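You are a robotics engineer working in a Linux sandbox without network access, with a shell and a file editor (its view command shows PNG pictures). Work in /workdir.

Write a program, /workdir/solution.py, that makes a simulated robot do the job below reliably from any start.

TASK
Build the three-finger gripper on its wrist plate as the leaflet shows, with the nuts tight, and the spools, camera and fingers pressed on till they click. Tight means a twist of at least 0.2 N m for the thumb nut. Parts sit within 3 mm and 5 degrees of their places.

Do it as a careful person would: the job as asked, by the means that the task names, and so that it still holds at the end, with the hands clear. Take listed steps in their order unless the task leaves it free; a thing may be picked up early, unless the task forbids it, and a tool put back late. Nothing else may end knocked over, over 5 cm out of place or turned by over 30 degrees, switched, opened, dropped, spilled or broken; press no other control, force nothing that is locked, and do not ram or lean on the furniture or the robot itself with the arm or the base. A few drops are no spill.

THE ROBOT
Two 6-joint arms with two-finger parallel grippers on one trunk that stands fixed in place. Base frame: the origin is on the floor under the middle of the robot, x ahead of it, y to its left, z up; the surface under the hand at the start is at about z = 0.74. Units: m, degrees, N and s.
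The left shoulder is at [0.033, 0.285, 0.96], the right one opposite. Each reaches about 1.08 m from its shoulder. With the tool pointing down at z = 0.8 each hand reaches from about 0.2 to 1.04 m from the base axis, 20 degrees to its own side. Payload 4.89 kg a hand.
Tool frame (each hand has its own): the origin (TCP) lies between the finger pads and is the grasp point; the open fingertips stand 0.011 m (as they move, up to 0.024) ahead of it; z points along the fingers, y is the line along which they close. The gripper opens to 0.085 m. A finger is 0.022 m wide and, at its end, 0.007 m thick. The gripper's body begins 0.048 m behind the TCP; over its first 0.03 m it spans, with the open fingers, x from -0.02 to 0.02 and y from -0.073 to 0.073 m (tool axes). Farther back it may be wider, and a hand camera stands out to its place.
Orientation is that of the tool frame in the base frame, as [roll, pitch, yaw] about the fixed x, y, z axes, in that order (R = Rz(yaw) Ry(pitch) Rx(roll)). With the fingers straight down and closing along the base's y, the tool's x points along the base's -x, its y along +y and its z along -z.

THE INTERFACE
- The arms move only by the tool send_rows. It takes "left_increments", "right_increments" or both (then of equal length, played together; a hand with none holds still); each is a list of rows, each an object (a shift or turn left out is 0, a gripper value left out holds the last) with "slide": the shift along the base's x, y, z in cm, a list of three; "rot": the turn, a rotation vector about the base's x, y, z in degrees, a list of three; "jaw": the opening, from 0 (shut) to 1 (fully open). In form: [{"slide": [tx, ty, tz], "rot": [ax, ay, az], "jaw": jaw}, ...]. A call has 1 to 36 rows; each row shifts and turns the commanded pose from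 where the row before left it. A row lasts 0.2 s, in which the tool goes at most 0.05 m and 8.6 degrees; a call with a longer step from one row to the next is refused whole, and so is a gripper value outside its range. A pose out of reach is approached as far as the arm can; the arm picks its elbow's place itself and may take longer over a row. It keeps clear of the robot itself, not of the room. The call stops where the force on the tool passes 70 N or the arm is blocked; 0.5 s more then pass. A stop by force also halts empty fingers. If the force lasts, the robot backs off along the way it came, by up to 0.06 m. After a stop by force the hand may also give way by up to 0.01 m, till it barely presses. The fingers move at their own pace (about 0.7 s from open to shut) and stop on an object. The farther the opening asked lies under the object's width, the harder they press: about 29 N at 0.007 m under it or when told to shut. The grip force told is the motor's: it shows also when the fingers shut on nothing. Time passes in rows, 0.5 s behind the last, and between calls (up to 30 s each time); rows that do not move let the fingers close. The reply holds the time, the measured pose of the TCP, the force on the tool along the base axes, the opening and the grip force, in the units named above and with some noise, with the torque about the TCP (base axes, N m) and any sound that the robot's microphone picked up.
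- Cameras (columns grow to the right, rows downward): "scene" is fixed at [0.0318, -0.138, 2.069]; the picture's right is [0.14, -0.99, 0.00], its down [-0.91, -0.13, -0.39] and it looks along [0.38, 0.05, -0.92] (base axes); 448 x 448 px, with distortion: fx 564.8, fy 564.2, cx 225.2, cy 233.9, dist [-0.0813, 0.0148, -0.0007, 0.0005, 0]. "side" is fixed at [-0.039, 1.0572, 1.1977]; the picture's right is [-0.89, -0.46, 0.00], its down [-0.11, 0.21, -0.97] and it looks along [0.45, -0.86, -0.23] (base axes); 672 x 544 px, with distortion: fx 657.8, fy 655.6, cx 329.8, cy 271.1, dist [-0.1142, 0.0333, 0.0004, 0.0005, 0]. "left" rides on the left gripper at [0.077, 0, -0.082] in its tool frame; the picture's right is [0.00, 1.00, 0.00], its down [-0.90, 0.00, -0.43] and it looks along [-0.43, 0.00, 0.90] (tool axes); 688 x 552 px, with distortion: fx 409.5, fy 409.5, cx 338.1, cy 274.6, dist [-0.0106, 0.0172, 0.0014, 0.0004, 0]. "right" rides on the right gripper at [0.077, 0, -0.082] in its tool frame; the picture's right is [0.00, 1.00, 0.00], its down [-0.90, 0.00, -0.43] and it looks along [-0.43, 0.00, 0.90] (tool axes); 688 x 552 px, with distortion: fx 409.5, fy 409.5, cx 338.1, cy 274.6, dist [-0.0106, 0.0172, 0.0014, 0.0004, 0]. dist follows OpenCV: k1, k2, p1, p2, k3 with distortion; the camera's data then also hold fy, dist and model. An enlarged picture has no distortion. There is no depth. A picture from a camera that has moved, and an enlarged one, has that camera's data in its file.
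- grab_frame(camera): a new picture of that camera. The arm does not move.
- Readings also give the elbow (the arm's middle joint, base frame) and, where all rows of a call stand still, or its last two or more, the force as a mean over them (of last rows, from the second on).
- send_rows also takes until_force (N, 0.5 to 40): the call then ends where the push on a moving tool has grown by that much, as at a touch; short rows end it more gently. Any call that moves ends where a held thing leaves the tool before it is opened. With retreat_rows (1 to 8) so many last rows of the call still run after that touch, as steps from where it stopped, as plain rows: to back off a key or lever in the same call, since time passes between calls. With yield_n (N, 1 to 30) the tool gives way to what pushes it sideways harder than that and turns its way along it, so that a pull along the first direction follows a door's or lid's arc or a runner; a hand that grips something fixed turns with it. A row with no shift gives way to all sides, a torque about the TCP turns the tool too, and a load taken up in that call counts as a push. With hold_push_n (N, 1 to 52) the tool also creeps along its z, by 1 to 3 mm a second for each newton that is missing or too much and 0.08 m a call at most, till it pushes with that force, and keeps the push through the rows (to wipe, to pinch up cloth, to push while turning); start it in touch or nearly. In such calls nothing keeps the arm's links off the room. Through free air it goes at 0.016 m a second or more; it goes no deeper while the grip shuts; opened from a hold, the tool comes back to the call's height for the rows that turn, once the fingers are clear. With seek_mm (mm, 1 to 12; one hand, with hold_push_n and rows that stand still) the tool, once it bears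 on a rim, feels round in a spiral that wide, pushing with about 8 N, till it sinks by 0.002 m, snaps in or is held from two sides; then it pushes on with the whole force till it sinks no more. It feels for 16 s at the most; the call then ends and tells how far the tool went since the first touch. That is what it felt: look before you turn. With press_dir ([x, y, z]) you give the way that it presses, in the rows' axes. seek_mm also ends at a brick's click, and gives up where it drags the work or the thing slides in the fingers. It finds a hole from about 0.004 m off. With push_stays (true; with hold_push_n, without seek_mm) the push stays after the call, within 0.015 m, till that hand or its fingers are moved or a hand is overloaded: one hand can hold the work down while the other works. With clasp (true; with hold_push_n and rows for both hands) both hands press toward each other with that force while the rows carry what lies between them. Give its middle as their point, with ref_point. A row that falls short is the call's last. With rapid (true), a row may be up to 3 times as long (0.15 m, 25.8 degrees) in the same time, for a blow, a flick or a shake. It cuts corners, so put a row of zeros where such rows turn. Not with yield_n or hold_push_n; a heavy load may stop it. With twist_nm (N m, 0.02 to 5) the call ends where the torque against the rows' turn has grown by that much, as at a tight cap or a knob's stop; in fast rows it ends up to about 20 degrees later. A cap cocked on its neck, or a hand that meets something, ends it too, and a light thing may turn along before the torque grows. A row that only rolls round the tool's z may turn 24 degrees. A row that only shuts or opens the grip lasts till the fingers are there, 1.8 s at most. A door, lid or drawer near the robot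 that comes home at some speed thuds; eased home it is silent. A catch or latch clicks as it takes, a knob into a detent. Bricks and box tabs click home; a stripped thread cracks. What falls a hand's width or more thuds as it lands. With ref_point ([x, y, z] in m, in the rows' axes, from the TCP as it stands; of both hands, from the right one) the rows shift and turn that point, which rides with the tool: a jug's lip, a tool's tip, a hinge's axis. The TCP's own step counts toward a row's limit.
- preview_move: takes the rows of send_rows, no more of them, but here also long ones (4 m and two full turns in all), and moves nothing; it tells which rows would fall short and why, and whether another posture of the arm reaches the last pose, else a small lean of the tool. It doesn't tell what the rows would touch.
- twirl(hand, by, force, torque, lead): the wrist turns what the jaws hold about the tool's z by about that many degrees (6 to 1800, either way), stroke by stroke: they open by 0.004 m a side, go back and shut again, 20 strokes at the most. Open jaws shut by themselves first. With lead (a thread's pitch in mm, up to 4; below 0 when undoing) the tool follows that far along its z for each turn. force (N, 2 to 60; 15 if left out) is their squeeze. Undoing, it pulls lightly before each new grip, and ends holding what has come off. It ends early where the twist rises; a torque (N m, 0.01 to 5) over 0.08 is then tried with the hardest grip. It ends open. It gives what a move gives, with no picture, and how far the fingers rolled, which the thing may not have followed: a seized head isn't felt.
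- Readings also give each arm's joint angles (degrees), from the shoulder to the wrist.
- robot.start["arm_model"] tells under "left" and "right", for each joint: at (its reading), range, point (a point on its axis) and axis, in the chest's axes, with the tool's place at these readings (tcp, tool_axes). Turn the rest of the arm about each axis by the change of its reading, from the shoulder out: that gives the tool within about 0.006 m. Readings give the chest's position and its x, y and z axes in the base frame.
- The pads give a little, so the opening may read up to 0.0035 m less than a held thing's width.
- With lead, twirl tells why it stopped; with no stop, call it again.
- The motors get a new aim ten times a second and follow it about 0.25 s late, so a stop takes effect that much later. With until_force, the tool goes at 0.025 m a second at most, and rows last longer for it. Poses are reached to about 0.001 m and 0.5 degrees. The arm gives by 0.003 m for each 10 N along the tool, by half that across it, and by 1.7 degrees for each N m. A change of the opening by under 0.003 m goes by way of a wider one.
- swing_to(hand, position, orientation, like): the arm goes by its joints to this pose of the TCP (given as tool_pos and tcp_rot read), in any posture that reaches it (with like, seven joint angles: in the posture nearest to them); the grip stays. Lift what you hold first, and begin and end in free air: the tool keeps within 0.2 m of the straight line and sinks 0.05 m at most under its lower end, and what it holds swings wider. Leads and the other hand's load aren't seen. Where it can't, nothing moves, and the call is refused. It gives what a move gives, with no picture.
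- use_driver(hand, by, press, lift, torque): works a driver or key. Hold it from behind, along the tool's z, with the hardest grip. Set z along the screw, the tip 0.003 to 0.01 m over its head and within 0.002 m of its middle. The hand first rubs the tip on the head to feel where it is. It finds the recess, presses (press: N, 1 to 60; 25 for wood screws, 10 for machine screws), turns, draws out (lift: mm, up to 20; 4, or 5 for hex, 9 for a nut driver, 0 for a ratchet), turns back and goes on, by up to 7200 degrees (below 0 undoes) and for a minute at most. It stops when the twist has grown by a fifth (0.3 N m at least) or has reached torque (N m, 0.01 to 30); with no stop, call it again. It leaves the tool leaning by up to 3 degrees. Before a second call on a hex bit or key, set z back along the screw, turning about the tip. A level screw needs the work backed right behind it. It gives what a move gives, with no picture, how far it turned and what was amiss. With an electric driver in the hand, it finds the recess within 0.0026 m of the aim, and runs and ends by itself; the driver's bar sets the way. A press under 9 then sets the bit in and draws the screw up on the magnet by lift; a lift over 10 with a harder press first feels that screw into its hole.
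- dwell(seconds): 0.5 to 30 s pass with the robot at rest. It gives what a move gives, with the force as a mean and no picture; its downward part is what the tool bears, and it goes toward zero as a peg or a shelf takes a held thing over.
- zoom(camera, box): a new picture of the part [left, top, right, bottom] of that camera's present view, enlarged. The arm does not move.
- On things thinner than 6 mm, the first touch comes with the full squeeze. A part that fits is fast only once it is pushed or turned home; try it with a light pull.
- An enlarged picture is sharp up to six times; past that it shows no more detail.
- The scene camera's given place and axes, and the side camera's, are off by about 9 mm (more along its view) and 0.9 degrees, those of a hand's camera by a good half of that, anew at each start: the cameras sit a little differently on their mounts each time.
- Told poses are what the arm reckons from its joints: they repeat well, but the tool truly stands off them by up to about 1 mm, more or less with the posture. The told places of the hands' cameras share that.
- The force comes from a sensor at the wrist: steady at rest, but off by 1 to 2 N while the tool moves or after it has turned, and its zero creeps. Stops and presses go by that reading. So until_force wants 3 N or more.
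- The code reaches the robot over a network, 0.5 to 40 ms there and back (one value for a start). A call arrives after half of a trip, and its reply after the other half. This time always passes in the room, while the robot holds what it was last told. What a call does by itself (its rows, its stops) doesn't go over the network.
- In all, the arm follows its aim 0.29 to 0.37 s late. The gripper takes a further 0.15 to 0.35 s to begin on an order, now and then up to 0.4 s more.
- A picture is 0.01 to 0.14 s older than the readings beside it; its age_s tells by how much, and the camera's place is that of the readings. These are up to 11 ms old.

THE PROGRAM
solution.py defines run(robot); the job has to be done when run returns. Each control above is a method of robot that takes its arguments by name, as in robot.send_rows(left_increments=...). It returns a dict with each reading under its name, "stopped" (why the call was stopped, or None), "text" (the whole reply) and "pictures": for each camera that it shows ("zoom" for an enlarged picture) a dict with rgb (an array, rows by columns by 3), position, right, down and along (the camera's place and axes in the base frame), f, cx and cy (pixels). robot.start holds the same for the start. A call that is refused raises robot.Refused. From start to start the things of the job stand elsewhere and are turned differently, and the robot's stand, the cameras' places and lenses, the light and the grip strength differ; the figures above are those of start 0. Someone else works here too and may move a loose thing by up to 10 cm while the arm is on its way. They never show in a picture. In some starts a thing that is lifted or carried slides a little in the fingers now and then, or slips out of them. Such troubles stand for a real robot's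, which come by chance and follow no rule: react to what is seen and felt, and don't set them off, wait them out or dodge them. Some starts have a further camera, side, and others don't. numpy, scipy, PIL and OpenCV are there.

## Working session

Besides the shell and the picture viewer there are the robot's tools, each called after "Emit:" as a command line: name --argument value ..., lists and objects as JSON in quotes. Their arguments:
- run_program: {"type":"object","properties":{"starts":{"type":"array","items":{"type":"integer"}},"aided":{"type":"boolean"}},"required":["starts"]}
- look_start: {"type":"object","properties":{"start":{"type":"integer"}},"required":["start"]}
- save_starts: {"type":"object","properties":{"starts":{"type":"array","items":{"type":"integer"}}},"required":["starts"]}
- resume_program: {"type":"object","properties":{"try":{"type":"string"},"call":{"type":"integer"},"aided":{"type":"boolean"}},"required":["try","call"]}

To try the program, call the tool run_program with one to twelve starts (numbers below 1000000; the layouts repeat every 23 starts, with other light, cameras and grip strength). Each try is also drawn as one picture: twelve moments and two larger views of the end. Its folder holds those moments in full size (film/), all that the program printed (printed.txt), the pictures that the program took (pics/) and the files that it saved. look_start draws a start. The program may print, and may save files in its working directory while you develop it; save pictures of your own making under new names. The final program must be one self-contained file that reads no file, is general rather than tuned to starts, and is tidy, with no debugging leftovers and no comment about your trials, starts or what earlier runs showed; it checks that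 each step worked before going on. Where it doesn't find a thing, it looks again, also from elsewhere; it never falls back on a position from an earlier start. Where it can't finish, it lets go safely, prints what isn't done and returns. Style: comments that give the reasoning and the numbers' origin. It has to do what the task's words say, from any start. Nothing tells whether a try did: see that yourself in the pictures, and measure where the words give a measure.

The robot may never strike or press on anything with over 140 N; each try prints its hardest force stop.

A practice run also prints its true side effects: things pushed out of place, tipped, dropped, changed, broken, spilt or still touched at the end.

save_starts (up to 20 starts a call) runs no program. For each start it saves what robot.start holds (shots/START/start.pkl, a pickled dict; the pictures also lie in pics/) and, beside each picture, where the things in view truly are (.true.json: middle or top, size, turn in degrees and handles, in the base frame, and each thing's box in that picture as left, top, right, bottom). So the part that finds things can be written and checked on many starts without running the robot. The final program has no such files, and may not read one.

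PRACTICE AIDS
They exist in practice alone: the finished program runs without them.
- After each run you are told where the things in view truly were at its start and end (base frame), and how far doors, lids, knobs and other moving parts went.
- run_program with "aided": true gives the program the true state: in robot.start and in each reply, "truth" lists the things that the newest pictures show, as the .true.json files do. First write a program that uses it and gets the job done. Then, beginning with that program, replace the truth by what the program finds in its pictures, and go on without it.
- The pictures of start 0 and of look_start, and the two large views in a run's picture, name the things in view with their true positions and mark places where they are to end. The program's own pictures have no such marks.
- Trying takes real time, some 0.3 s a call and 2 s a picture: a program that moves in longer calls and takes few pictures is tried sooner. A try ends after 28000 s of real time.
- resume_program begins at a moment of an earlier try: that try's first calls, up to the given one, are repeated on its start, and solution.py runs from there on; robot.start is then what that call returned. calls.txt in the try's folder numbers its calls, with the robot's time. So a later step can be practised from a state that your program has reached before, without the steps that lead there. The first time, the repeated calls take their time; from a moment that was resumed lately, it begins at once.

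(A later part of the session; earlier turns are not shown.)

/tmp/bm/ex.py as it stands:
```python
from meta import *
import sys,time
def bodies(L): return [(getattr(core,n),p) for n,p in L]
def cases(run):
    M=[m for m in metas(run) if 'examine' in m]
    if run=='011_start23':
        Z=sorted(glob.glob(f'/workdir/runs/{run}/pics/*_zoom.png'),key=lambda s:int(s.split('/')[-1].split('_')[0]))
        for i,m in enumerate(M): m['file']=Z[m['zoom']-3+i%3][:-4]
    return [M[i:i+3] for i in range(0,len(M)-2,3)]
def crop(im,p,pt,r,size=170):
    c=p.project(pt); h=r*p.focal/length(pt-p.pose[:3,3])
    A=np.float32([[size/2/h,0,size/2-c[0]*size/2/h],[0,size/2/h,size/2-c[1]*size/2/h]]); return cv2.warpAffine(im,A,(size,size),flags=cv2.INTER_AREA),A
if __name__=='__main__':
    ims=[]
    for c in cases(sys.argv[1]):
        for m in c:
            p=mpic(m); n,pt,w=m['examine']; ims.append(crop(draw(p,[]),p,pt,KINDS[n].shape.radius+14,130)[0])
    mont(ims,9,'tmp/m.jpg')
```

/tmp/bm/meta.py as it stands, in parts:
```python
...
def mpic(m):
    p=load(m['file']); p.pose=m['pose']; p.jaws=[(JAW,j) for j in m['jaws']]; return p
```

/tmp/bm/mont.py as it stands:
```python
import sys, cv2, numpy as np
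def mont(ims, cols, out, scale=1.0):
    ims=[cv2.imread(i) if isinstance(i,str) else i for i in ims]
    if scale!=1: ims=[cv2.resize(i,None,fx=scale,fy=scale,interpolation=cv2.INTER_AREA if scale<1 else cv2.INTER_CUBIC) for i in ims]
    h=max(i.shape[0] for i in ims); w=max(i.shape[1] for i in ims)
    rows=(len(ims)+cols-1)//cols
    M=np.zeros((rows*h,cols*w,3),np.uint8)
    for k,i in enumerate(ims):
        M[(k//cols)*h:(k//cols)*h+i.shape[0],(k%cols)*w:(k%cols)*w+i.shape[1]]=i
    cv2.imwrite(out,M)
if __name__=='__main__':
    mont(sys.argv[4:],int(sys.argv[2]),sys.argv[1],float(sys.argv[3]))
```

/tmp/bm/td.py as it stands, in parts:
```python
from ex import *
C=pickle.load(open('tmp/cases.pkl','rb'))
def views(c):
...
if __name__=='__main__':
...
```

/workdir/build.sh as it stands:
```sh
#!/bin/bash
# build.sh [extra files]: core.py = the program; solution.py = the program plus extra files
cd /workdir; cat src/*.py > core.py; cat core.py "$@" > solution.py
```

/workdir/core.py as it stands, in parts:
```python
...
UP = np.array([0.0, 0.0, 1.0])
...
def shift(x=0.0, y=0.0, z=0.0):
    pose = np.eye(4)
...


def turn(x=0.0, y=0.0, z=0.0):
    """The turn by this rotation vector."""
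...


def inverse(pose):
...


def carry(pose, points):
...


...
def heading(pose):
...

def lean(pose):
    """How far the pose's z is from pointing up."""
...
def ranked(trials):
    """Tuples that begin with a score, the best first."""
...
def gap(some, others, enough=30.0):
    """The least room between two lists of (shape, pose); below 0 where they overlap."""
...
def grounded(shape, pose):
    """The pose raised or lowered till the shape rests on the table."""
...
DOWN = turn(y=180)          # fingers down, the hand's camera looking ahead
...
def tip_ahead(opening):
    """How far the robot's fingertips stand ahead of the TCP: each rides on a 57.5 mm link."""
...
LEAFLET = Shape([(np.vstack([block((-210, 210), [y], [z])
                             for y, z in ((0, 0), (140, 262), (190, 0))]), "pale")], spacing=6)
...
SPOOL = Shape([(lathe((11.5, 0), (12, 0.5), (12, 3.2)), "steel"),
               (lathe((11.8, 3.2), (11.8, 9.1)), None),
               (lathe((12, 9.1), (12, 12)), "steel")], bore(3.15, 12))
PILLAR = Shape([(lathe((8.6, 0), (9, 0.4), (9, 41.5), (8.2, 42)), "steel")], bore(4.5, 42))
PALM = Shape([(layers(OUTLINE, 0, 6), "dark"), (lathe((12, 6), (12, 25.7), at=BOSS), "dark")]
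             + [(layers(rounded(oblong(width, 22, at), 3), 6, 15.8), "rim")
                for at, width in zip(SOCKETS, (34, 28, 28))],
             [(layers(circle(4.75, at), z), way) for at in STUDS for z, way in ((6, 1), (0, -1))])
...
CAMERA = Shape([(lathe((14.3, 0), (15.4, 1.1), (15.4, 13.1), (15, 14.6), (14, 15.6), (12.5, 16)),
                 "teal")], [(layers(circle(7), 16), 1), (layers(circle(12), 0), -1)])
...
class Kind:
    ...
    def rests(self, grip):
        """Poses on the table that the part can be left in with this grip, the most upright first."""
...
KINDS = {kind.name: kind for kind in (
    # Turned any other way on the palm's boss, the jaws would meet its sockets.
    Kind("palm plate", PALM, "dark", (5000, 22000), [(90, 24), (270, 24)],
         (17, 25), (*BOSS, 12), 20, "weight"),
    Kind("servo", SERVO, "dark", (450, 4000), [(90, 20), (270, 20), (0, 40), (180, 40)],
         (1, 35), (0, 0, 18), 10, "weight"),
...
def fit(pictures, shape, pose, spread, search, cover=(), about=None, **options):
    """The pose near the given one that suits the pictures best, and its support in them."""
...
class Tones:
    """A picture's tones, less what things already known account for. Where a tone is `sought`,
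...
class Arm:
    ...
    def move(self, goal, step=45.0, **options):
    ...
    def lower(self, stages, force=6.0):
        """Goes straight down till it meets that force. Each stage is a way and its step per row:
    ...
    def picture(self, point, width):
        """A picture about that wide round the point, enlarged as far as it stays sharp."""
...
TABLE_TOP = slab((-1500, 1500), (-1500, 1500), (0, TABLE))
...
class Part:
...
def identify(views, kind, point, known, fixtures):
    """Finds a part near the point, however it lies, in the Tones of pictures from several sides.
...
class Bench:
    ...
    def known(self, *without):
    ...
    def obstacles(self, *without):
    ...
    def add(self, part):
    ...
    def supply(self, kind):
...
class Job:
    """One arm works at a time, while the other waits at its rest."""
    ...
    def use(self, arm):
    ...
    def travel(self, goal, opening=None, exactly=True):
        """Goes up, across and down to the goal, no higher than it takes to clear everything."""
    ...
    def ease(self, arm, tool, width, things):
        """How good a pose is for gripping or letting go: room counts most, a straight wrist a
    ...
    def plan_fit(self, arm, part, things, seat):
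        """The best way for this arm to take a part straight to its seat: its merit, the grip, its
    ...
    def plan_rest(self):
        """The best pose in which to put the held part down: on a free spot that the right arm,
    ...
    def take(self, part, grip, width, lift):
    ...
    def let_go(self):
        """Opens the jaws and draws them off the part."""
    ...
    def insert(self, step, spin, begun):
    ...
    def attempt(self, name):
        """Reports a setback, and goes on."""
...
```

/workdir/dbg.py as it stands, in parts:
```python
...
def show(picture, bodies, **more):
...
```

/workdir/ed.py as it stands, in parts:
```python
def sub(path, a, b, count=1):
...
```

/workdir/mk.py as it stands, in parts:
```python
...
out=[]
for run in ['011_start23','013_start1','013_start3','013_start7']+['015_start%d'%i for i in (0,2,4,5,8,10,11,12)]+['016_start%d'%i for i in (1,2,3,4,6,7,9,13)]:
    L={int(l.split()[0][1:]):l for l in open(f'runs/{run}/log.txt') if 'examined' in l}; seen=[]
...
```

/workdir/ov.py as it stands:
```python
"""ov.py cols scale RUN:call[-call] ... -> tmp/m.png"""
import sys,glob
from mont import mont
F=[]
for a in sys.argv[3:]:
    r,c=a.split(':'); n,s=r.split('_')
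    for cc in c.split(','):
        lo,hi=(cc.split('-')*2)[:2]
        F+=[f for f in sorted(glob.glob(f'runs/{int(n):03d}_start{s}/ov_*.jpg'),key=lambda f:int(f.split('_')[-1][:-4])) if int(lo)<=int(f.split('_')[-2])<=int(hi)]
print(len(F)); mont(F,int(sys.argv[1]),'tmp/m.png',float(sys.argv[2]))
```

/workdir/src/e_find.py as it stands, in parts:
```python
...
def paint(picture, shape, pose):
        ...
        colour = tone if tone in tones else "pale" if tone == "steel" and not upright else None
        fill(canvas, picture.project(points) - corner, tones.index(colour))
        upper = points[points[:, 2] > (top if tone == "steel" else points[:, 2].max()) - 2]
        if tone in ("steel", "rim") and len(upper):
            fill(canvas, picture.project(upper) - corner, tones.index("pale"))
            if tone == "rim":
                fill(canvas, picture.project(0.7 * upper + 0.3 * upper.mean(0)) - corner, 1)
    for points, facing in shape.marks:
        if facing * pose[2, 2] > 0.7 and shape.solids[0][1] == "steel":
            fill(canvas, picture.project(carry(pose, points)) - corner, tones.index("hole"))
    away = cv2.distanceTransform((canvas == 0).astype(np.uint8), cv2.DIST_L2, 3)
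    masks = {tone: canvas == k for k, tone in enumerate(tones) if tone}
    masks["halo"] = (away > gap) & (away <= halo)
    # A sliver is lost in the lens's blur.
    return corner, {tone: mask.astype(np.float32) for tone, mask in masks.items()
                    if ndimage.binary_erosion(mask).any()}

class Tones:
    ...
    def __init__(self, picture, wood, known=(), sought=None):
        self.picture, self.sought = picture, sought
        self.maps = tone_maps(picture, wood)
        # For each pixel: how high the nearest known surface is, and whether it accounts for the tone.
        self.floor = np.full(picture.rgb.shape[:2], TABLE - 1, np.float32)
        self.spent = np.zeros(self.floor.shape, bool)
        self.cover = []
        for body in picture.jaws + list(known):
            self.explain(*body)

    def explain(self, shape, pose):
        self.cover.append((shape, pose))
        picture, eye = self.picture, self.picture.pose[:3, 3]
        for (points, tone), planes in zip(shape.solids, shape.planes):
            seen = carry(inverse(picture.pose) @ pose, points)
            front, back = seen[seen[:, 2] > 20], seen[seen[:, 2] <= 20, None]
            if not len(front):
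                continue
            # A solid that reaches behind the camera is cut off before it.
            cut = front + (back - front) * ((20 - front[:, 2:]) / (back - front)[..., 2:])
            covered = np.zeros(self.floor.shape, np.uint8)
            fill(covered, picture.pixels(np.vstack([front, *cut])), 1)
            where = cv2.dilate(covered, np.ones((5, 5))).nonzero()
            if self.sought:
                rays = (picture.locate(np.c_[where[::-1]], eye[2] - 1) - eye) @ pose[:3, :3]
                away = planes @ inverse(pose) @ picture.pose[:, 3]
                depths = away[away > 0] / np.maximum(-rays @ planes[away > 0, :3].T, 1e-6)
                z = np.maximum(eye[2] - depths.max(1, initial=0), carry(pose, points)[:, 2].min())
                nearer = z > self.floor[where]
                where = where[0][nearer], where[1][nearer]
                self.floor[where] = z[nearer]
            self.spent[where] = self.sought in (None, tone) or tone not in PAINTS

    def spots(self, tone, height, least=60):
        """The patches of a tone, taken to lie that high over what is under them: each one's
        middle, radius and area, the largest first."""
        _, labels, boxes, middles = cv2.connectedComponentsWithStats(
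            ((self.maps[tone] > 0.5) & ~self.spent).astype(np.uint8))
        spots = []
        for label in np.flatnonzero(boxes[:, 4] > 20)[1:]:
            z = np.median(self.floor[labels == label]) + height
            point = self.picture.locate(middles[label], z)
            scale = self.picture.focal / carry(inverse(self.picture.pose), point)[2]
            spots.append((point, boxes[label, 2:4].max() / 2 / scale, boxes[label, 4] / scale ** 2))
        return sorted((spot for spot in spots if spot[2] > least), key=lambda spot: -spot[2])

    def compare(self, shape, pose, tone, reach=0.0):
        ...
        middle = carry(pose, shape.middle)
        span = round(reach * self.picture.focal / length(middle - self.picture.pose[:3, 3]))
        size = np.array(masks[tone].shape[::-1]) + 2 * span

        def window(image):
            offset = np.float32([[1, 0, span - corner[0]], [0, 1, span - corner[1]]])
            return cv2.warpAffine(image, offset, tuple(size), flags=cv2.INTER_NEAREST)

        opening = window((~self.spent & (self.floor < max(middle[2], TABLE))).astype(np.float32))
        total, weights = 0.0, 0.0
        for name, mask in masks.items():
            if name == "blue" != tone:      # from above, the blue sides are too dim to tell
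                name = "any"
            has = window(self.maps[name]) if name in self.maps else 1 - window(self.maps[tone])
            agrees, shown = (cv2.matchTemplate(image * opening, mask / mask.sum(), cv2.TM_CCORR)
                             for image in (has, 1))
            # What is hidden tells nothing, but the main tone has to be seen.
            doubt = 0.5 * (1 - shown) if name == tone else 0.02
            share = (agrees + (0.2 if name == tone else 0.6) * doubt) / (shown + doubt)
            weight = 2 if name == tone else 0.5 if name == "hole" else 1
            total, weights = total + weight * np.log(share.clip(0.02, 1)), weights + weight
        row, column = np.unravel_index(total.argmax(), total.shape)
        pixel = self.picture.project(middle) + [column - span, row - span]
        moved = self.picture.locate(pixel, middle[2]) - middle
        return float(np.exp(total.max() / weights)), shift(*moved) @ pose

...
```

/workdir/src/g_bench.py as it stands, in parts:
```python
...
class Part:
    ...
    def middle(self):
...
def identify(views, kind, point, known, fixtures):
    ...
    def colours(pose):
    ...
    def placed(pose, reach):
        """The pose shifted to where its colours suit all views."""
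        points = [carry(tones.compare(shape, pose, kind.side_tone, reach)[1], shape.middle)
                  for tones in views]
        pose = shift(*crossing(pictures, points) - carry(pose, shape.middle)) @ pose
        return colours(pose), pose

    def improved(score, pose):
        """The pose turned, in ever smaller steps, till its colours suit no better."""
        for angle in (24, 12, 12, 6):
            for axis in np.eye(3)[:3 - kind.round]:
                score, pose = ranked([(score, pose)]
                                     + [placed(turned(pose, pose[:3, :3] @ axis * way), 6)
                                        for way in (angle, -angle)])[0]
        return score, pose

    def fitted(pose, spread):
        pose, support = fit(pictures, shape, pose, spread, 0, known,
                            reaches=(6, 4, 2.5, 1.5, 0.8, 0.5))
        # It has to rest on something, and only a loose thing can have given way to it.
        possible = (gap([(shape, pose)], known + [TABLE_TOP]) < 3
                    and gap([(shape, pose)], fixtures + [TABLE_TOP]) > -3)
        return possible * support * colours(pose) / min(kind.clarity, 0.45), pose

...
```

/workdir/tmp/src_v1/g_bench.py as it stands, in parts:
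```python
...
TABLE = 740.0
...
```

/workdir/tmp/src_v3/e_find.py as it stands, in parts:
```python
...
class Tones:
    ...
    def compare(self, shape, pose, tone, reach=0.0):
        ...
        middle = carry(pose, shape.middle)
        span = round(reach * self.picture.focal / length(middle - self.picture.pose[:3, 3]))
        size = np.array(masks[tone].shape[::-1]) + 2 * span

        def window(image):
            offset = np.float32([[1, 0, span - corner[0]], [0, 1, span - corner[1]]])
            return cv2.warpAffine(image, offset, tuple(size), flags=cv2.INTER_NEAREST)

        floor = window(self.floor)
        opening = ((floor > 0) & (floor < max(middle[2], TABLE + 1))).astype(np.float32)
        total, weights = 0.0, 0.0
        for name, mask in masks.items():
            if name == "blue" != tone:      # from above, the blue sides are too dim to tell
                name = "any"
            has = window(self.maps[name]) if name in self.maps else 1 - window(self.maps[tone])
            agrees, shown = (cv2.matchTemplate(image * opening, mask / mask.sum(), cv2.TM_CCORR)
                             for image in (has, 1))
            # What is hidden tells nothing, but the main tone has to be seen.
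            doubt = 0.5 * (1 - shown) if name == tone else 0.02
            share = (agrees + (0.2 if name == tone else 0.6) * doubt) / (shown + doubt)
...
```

View /workdir/tmp/m.png

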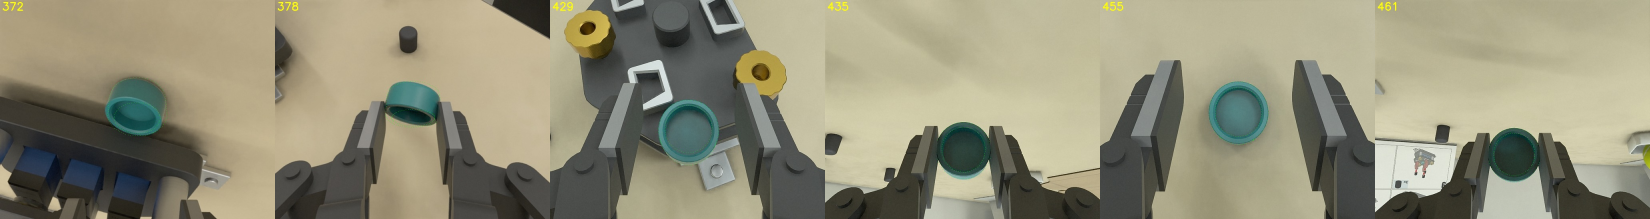

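```bash
cd /workdir && export OMP_NUM_THREADS=1; cat > x_bow.py <<'EOF'

def _try(self, part, grip, width, axis, bows):
    arm, kind = self.arm, part.kind; pose = part.pose
    for bow in bows:
        if not self.held:
            self.take(part, grip, width, False); arm.move(shift(z=8) @ arm.pose)
        goal = grounded(kind.shape, pose @ turn(*np.multiply(axis, bow))) @ inverse(self.held.pose)
        arm.move(shift(z=6) @ goal); arm.lower([(14, 1)], 4); self.let_go(); arm.call('dwell', seconds=1)
        pic = arm.picture(carry(pose, kind.shape.middle), 200)
        p2, sup = fit([pic], kind.shape, pose, [1.5, 1.5, 0, 0, 0, 2], 0, reaches=(2.5, 1.5, 0.8, 0.5)); show(pic, [(kind.shape, p2)])
        print(kind.name, bow, round(sup, 2), end='; ')
        if sup < 0.6: return
        pose = p2; part = Part(kind, pose); self.bench.add(part)
def _build(self):
    b = self.bench; self.use(self.right); arm = self.arm; back = b.plate[1, 3] < -120
    for name, bows in (("camera", [0, 1.5, 3, 5, 8, 12]), ("finger", [0, 1, 2, 3, 4.5, 6]), ("thumb", [0.5, 1.5, 2.5, 3.5, 5])):
        with self.attempt(name):
            part = b.supply(KINDS[name])[0]; kind = part.kind
            if name == "camera":
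                opts = [(self.ease(arm, part.pose @ g, 31, b.obstacles(part)), g) for yaw in range(0, 360, 30) for g in [shift(z=11) @ turn(z=yaw) @ turn(y=-45) @ shift(z=tip_ahead(31) - 2) @ DOWN]]
                grip, width = ranked(opts)[0][1], 31; rests = kind.rests; kind.rests = lambda g: [r for r in rests(g) if 80 < lean(r) < 100]
            else: _, grip, width, _ = self.plan_fit(arm, part, b.obstacles(part), part.pose)
            self.take(part, grip, width, True); pose = self.plan_rest(); self.travel(shift(z=55) @ pose @ inverse(self.held.pose))
            axis = np.cross(UP, pose[2, :3]) if name == "camera" else [1, 0, 0]
            _try(self, Part(kind, pose), grip, width, axis, np.multiply(bows, 1 if back else -1))
Job.build = _build
EOF
./build.sh dbg.py x_bow.py; cat > /tmp/q.py <<'EOF'
import sys; sys.path.insert(0,'/workdir')
from td import *
from multiprocessing import Pool
def one(a):
    run,call=a
    c=[c for c in cases(run) if c[0]['call']==call][0]; name,pt,w=c[0]['examine']; k=KINDS[name]; known=bodies(c[0]['known']); i=[b[0] for b in known].index(LEAFLET)+1
    f=core.fit; out=[]
    def fit2(*a,**kw):
        p,s=f(*a,**kw)
        if a[3][3]: out.append('%s L%.0f h%.0f > %s L%.0f h%.0f s%.2f gap %.1f %.1f'%(carry(a[2],k.shape.middle).round(),lean(a[2]),heading(a[2]),carry(p,k.shape.middle).round(),lean(p),heading(p),s,gap([(k.shape,p)],known[:i]),gap([(k.shape,p)],[TABLE_TOP])))
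        return p,s
    core.fit=fit2
    identify([Tones(mpic(m),w,known,k.side_tone) for m in c],k,pt,known,known[:i]); core.fit=f; return run+'\n'+'\n'.join(out)
with Pool(2) as P: print('\n'.join(P.map(one,eval(sys.argv[1]),1)))
EOF
python3 /tmp/q.py "[('017_start5',228),('017_start8',451),('017_start1',216)]"
```

```text
017_start5
[ 592. -378.  753.] L23 h-128 > [ 592. -378.  754.] L20 h-126 s0.27 gap -4.8 -26.6
[ 590. -379.  757.] L16 h-132 > [ 591. -378.  756.] L9 h-130 s0.30 gap -5.8 -9.4
[ 584. -385.  764.] L19 h31 > [ 584. -386.  764.] L20 h33 s0.18 gap 4.8 -15.5
[ 590. -384.  765.] L20 h45 > [ 591. -385.  765.] L22 h45 s0.17 gap 6.1 -15.0
[ 579. -385.  773.] L23 h98 > [ 579. -384.  773.] L24 h98 s0.19 gap 13.6 -10.9
[ 586. -385.  764.] L22 h102 > [ 586. -386.  763.] L22 h103 s0.20 gap 3.6 -20.1
017_start8
[ 589. -218.  749.] L18 h-62 > [ 590. -217.  749.] L14 h-63 s0.23 gap 8.4 -21.2
[ 589. -217.  755.] L14 h-72 > [ 590. -217.  757.] L10 h-70 s0.27 gap -5.5 -10.4
[ 595. -227.  764.] L19 h47 > [ 595. -227.  765.] L20 h47 s0.17 gap 18.6 -11.4
[ 590. -221.  764.] L10 h81 > [ 591. -221.  763.] L9 h81 s0.18 gap 8.1 -2.4
[ 596. -227.  754.] L26 h-174 > [ 596. -227.  754.] L25 h-175 s0.19 gap 2.1 -32.6
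[ 597. -214.  771.] L25 h148 > [ 597. -214.  771.] L24 h147 s0.18 gap -0.2 -15.1
017_start1
[ 466. -159.  789.] L30 h2 > [ 467. -160.  790.] L27 h11 s0.37 gap -0.4 27.2
[ 468. -159.  789.] L156 h0 > [ 468. -161.  789.] L156 h-12 s0.41 gap -1.0 26.6
[ 486. -162.  795.] L43 h161 > [ 486. -163.  793.] L37 h155 s0.45 gap -8.0 30.0
[ 486. -163.  795.] L138 h-23 > [ 486. -165.  794.] L145 h-31 s0.42 gap -8.5 30.0
```

Emit:
run_program --starts '[3,7]'

```text
start 3: the program ran to its end; ended at 136 s after 69 calls; force stops 0; side effects: none; picture: runs/018_start3/film.png
truly, at the start (base frame, m): servo motor middle [0.418, -0.073, 0.762], turned -12.0 degrees; spacer pillar middle [0.466, 0.029, 0.761], turned -33.0 degrees; servo motor middle [0.653, 0.103, 0.762], turned 48.0 degrees; spacer pillar middle [0.814, 0.218, 0.761], turned -69.0 degrees; servo motor middle [0.498, 0.265, 0.762], turned 31.0 degrees; spacer pillar middle [0.496, -0.122, 0.761], turned 120.0 degrees; palm plate middle [0.648, -0.257, 0.753], turned -63.0 degrees; finger tip middle [0.688, -0.082, 0.752], turned -56.0 degrees; finger tip middle [0.771, 0.184, 0.752], turned 93.0 degrees; finger tip middle [0.669, 0.05, 0.752], turned 8.0 degrees; tendon spool middle [0.43, -0.139, 0.746], turned 24.0 degrees; tendon spool middle [0.472, -0.063, 0.746], turned 146.0 degrees; tendon spool middle [0.552, 0.172, 0.746], turned 175.0 degrees; thumb nut middle [0.498, -0.545, 0.751], turned 85.0 degrees; thumb nut middle [0.491, -0.309, 0.751], turned 67.0 degrees; thumb nut middle [0.662, -0.504, 0.751], turned -86.0 degrees
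truly, at the end (base frame, m): servo motor middle [0.418, -0.073, 0.762], turned -12.0 degrees; spacer pillar middle [0.466, 0.029, 0.761], turned -33.0 degrees; servo motor middle [0.653, 0.103, 0.762], turned 48.0 degrees; spacer pillar middle [0.814, 0.218, 0.761], turned -69.0 degrees; servo motor middle [0.498, 0.265, 0.762], turned 31.0 degrees; spacer pillar middle [0.496, -0.122, 0.761], turned 120.0 degrees; palm plate middle [0.648, -0.257, 0.753], turned -63.0 degrees; finger tip middle [0.688, -0.082, 0.752], turned -56.0 degrees; finger tip middle [0.771, 0.184, 0.752], turned 93.0 degrees; finger tip middle [0.669, 0.05, 0.752], turned 8.0 degrees; tendon spool middle [0.43, -0.139, 0.746], turned 24.0 degrees; tendon spool middle [0.472, -0.063, 0.746], turned 146.0 degrees; tendon spool middle [0.552, 0.172, 0.746], turned 175.0 degrees; thumb nut middle [0.498, -0.545, 0.751], turned 85.0 degrees; thumb nut middle [0.491, -0.309, 0.751], turned 67.0 degrees; thumb nut middle [0.662, -0.504, 0.751], turned -86.0 degrees
camera -0.0 0.51; finger -0.0 0.41; thumb -0.5 0.27; Not fitted: servo, servo, servo, spool, spool, spool, pillar, pillar, pillar, palm plate, thumb nut, thumb nut, thumb nut, camera, thumb, finger, finger, finger tip, finger tip, finger tip

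start 7: the program ran to its end; ended at 132 s after 72 calls; force stops 0; side effects: none; picture: runs/018_start7/film.png
truly, at the start (base frame, m): servo motor middle [0.57, -0.062, 0.762], turned -75.0 degrees; spacer pillar middle [0.781, 0.142, 0.761], turned 59.0 degrees; servo motor middle [0.519, -0.121, 0.762], turned -28.0 degrees; spacer pillar middle [0.75, -0.145, 0.761], turned 157.0 degrees; servo motor middle [0.513, 0.046, 0.762], turned -54.0 degrees; spacer pillar middle [0.635, 0.186, 0.761], turned -20.0 degrees; palm plate middle [0.643, -0.355, 0.753], turned -138.0 degrees; finger tip middle [0.747, -0.035, 0.752], turned -112.0 degrees; finger tip middle [0.785, 0.054, 0.752], turned 5.0 degrees; finger tip middle [0.426, 0.09, 0.752], turned 115.0 degrees; tendon spool middle [0.629, 0.091, 0.746], turned 134.0 degrees; tendon spool middle [0.565, -0.016, 0.746], turned -124.0 degrees; tendon spool middle [0.507, -0.178, 0.746], turned 93.0 degrees; thumb nut middle [0.436, -0.409, 0.751], turned -30.0 degrees; thumb nut middle [0.413, -0.183, 0.751], turned 75.0 degrees; thumb nut middle [0.431, -0.496, 0.751], turned -49.0 degrees
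truly, at the end (base frame, m): servo motor middle [0.57, -0.062, 0.762], turned -75.0 degrees; spacer pillar middle [0.781, 0.142, 0.761], turned 59.0 degrees; servo motor middle [0.519, -0.121, 0.762], turned -28.0 degrees; spacer pillar middle [0.75, -0.145, 0.761], turned 157.0 degrees; servo motor middle [0.513, 0.046, 0.762], turned -54.0 degrees; spacer pillar middle [0.635, 0.186, 0.761], turned -20.0 degrees; palm plate middle [0.643, -0.355, 0.753], turned -138.0 degrees; finger tip middle [0.747, -0.035, 0.752], turned -112.0 degrees; finger tip middle [0.785, 0.054, 0.752], turned 5.0 degrees; finger tip middle [0.426, 0.09, 0.752], turned 115.0 degrees; tendon spool middle [0.629, 0.091, 0.746], turned 134.0 degrees; tendon spool middle [0.565, -0.016, 0.746], turned -124.0 degrees; tendon spool middle [0.507, -0.178, 0.746], turned 93.0 degrees; thumb nut middle [0.436, -0.409, 0.751], turned -30.0 degrees; thumb nut middle [0.413, -0.183, 0.751], turned 75.0 degrees; thumb nut middle [0.431, -0.496, 0.751], turned -49.0 degrees
camera: something has come into the fingers' way
finger 0.0 0.84; finger 1.0 0.3; thumb 0.5 0.22; Not fitted: servo, servo, servo, spool, spool, spool, pillar, pillar, pillar, palm plate, thumb nut, thumb nut, thumb nut, camera, thumb, finger, finger, finger tip, finger tip, finger tip
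```

```bash
cd /workdir && python3 ov.py 6 0.4 18_3:35-70 18_7:38-72
```

```text
10
```

View /workdir/tmp/m.png

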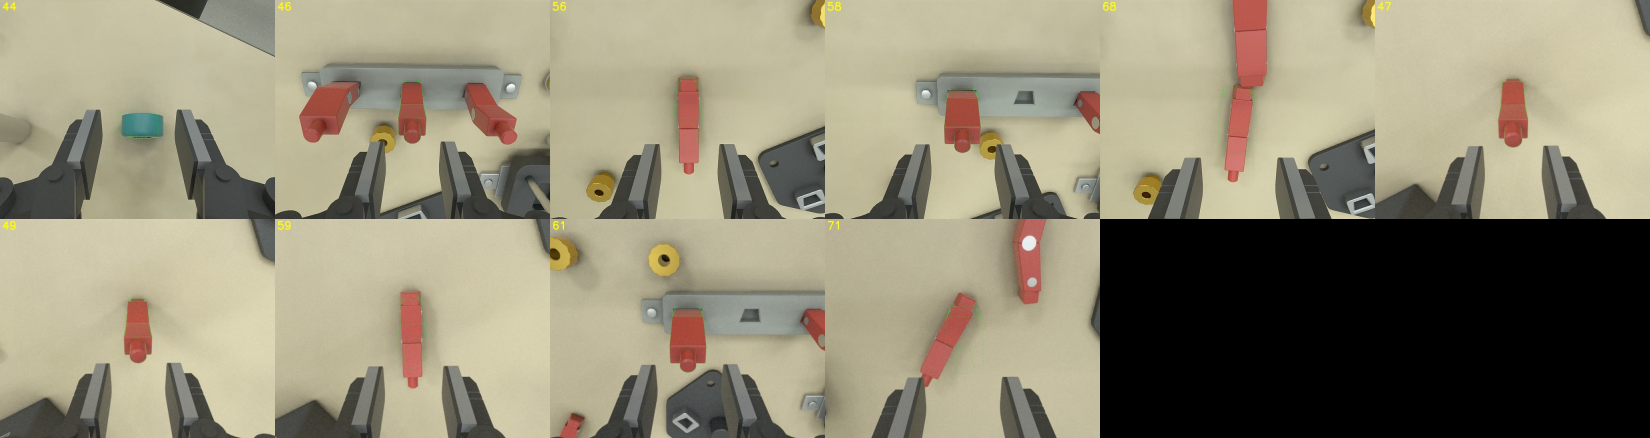

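```bash
cd /workdir && export OMP_NUM_THREADS=1; python3 - <<'EOF'
from ed import *
# --- colours over known things
sub('src/e_find.py','''                self.floor[where] = z[nearer]
''','''                self.floor[where] = z[nearer]
            else:
                self.floor[where] = eye[2]
''')
sub('src/e_find.py','''        opening = window((~self.spent & (self.floor < max(middle[2], TABLE))).astype(np.float32))
''','''        floor = window(self.floor)
        visible = ((floor > 0) & (floor < max(middle[2], TABLE))).astype(np.float32)
        telling = visible * (1 - window(self.spent))
''')
sub('src/e_find.py','''            has = window(self.maps[name])''','''            opening = telling if name in (tone, "halo") else visible
            has = window(self.maps[name])''')
sub('src/e_find.py','self.spent = np.zeros(self.floor.shape, bool)','self.spent = np.zeros_like(self.floor)')
sub('src/e_find.py','((self.maps[tone] > 0.5) & ~self.spent)','(self.maps[tone] - self.spent > 0.5)')
# --- the camera's lens
sub('src/e_find.py','''        if facing * pose[2, 2] > 0.7 and shape.solids[0][1] == "steel":''','''        if facing * pose[2, 2] > 0.7 and (shape in (SPOOL, PILLAR) or (shape, facing) == (CAMERA, 1)):''')
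sub('src/e_find.py','''weight = 2 if name == tone else 0.5 if name == "hole" else 1''','''weight = 2 if name == tone else 0.5 if (name, tone) == ("hole", "pale") else 1''')
# --- identify
sub('src/g_bench.py','''        return colours(pose), pose

    def improved''','''        pose = max(pose, grounded(shape, pose), key=lambda pose: pose[2, 3])
        return colours(pose), pose

    def improved''')
sub('src/g_bench.py','for angle in (24, 12, 12, 6):','for angle in (12, 12, 6, 6, 3) if shape is PALM else (24, 12, 12, 6):')
sub('src/g_bench.py','''reaches=(6, 4, 2.5, 1.5, 0.8, 0.5))
        # It has''','''reaches=(6, 6, 4, 2.5, 1.5, 0.8, 0.5))
        # It has''')
sub('mk.py',"for i in (1,2,3,4,6,7,9,13)]:","for i in (1,2,3,4,6,7,9,13)]+['017_start%d'%i for i in (0,1,3,4,5,6,8,9,10,11,12,13)]:")
EOF
grep -n "tones.floor" src/*.py; ./build.sh dbg.py x_stress.py; python3 mk.py >/dev/null; timeout 570 python3 tb.py "[i for i,c in enumerate(C) if c['run'][:3]=='017' and ((c['name']=='palm plate' and c['old']<1.2 and abs(c['pt'][1]+250)<200 and 450<c['pt'][0]<750) or c['name']=='camera' or .5<c['old']<1.15)]" && python3 tp.py True 1
```

```text
src/g_bench.py:215:            strange = sample(tones.maps["any"] * (tones.floor == TABLE), pixels[None])[0]
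481 17 0 380 camera 1.48>1.47 [ 728 -178  748] L180 0.70 0.93 4s
495 17 1 428 palm plate 0.23>1.41 [ 584 -321  766] L12 0.79 0.90 19s
510 17 3 421 camera 0.00>0.00 [619   5 759] L0 0.14 0.26 1s
511 17 3 427 camera 1.21>1.22 [572 -31 823] L176 0.63 0.95 4s
512 17 3 453 camera 1.33>1.32 [476 103 748] L180 0.65 0.91 4s
521 17 5 228 palm plate 0.16>1.41 [ 591 -381  766] L13 0.79 0.89 18s
528 17 6 230 palm plate 0.26>0.28 [ 695 -150  783] L35 0.20 0.72 19s
530 17 6 292 palm plate 1.16>1.16 [ 701 -144  791] L40 0.73 0.79 19s
531 17 6 358 camera 1.32>1.31 [ 559 -211  748] L180 0.66 0.89 4s
536 17 8 180 pillar 0.95>1.13 [ 612 -224  756] L87 0.54 0.83 2s
547 17 8 451 palm plate 0.21>1.41 [ 591 -219  767] L11 0.76 0.93 18s
557 17 9 447 camera 1.77>1.94 [ 540 -244  748] L0 0.82 0.91 4s
558 17 9 473 camera 1.28>1.45 [ 540 -209  749] L8 0.97 0.75 4s
571 17 10 385 palm plate 0.19>1.09 [ 633 -270  842] L0 0.74 0.74 23s
572 17 10 397 palm plate 0.00>0.00 [ 696 -190  764] L0 0.11 0.15 4s
573 17 10 409 palm plate 0.00>0.00 [ 611 -358  764] L0 0.11 0.23 4s
574 17 10 415 palm plate 0.00>0.00 [ 530 -271  764] L0 0.10 0.11 6s
575 17 10 421 palm plate 0.00>0.00 [ 606 -142  764] L0 0.10 0.14 4s
578 17 10 482 palm plate 0.36>1.06 [ 633 -270  842] L0 0.76 0.70 28s
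579 17 10 488 palm plate 0.00>0.00 [ 550 -320  764] L0 0.11 0.10 4s
580 17 10 512 palm plate 0.00>0.00 [ 706 -342  764] L0 0.11 0.12 4s
590 17 11 436 camera 1.73>1.92 [356 -33 748] L0 0.65 0.89 4s
606 17 13 370 camera 1.05>1.05 [ 444 -128  748] L175 0.68 0.77 4s
```

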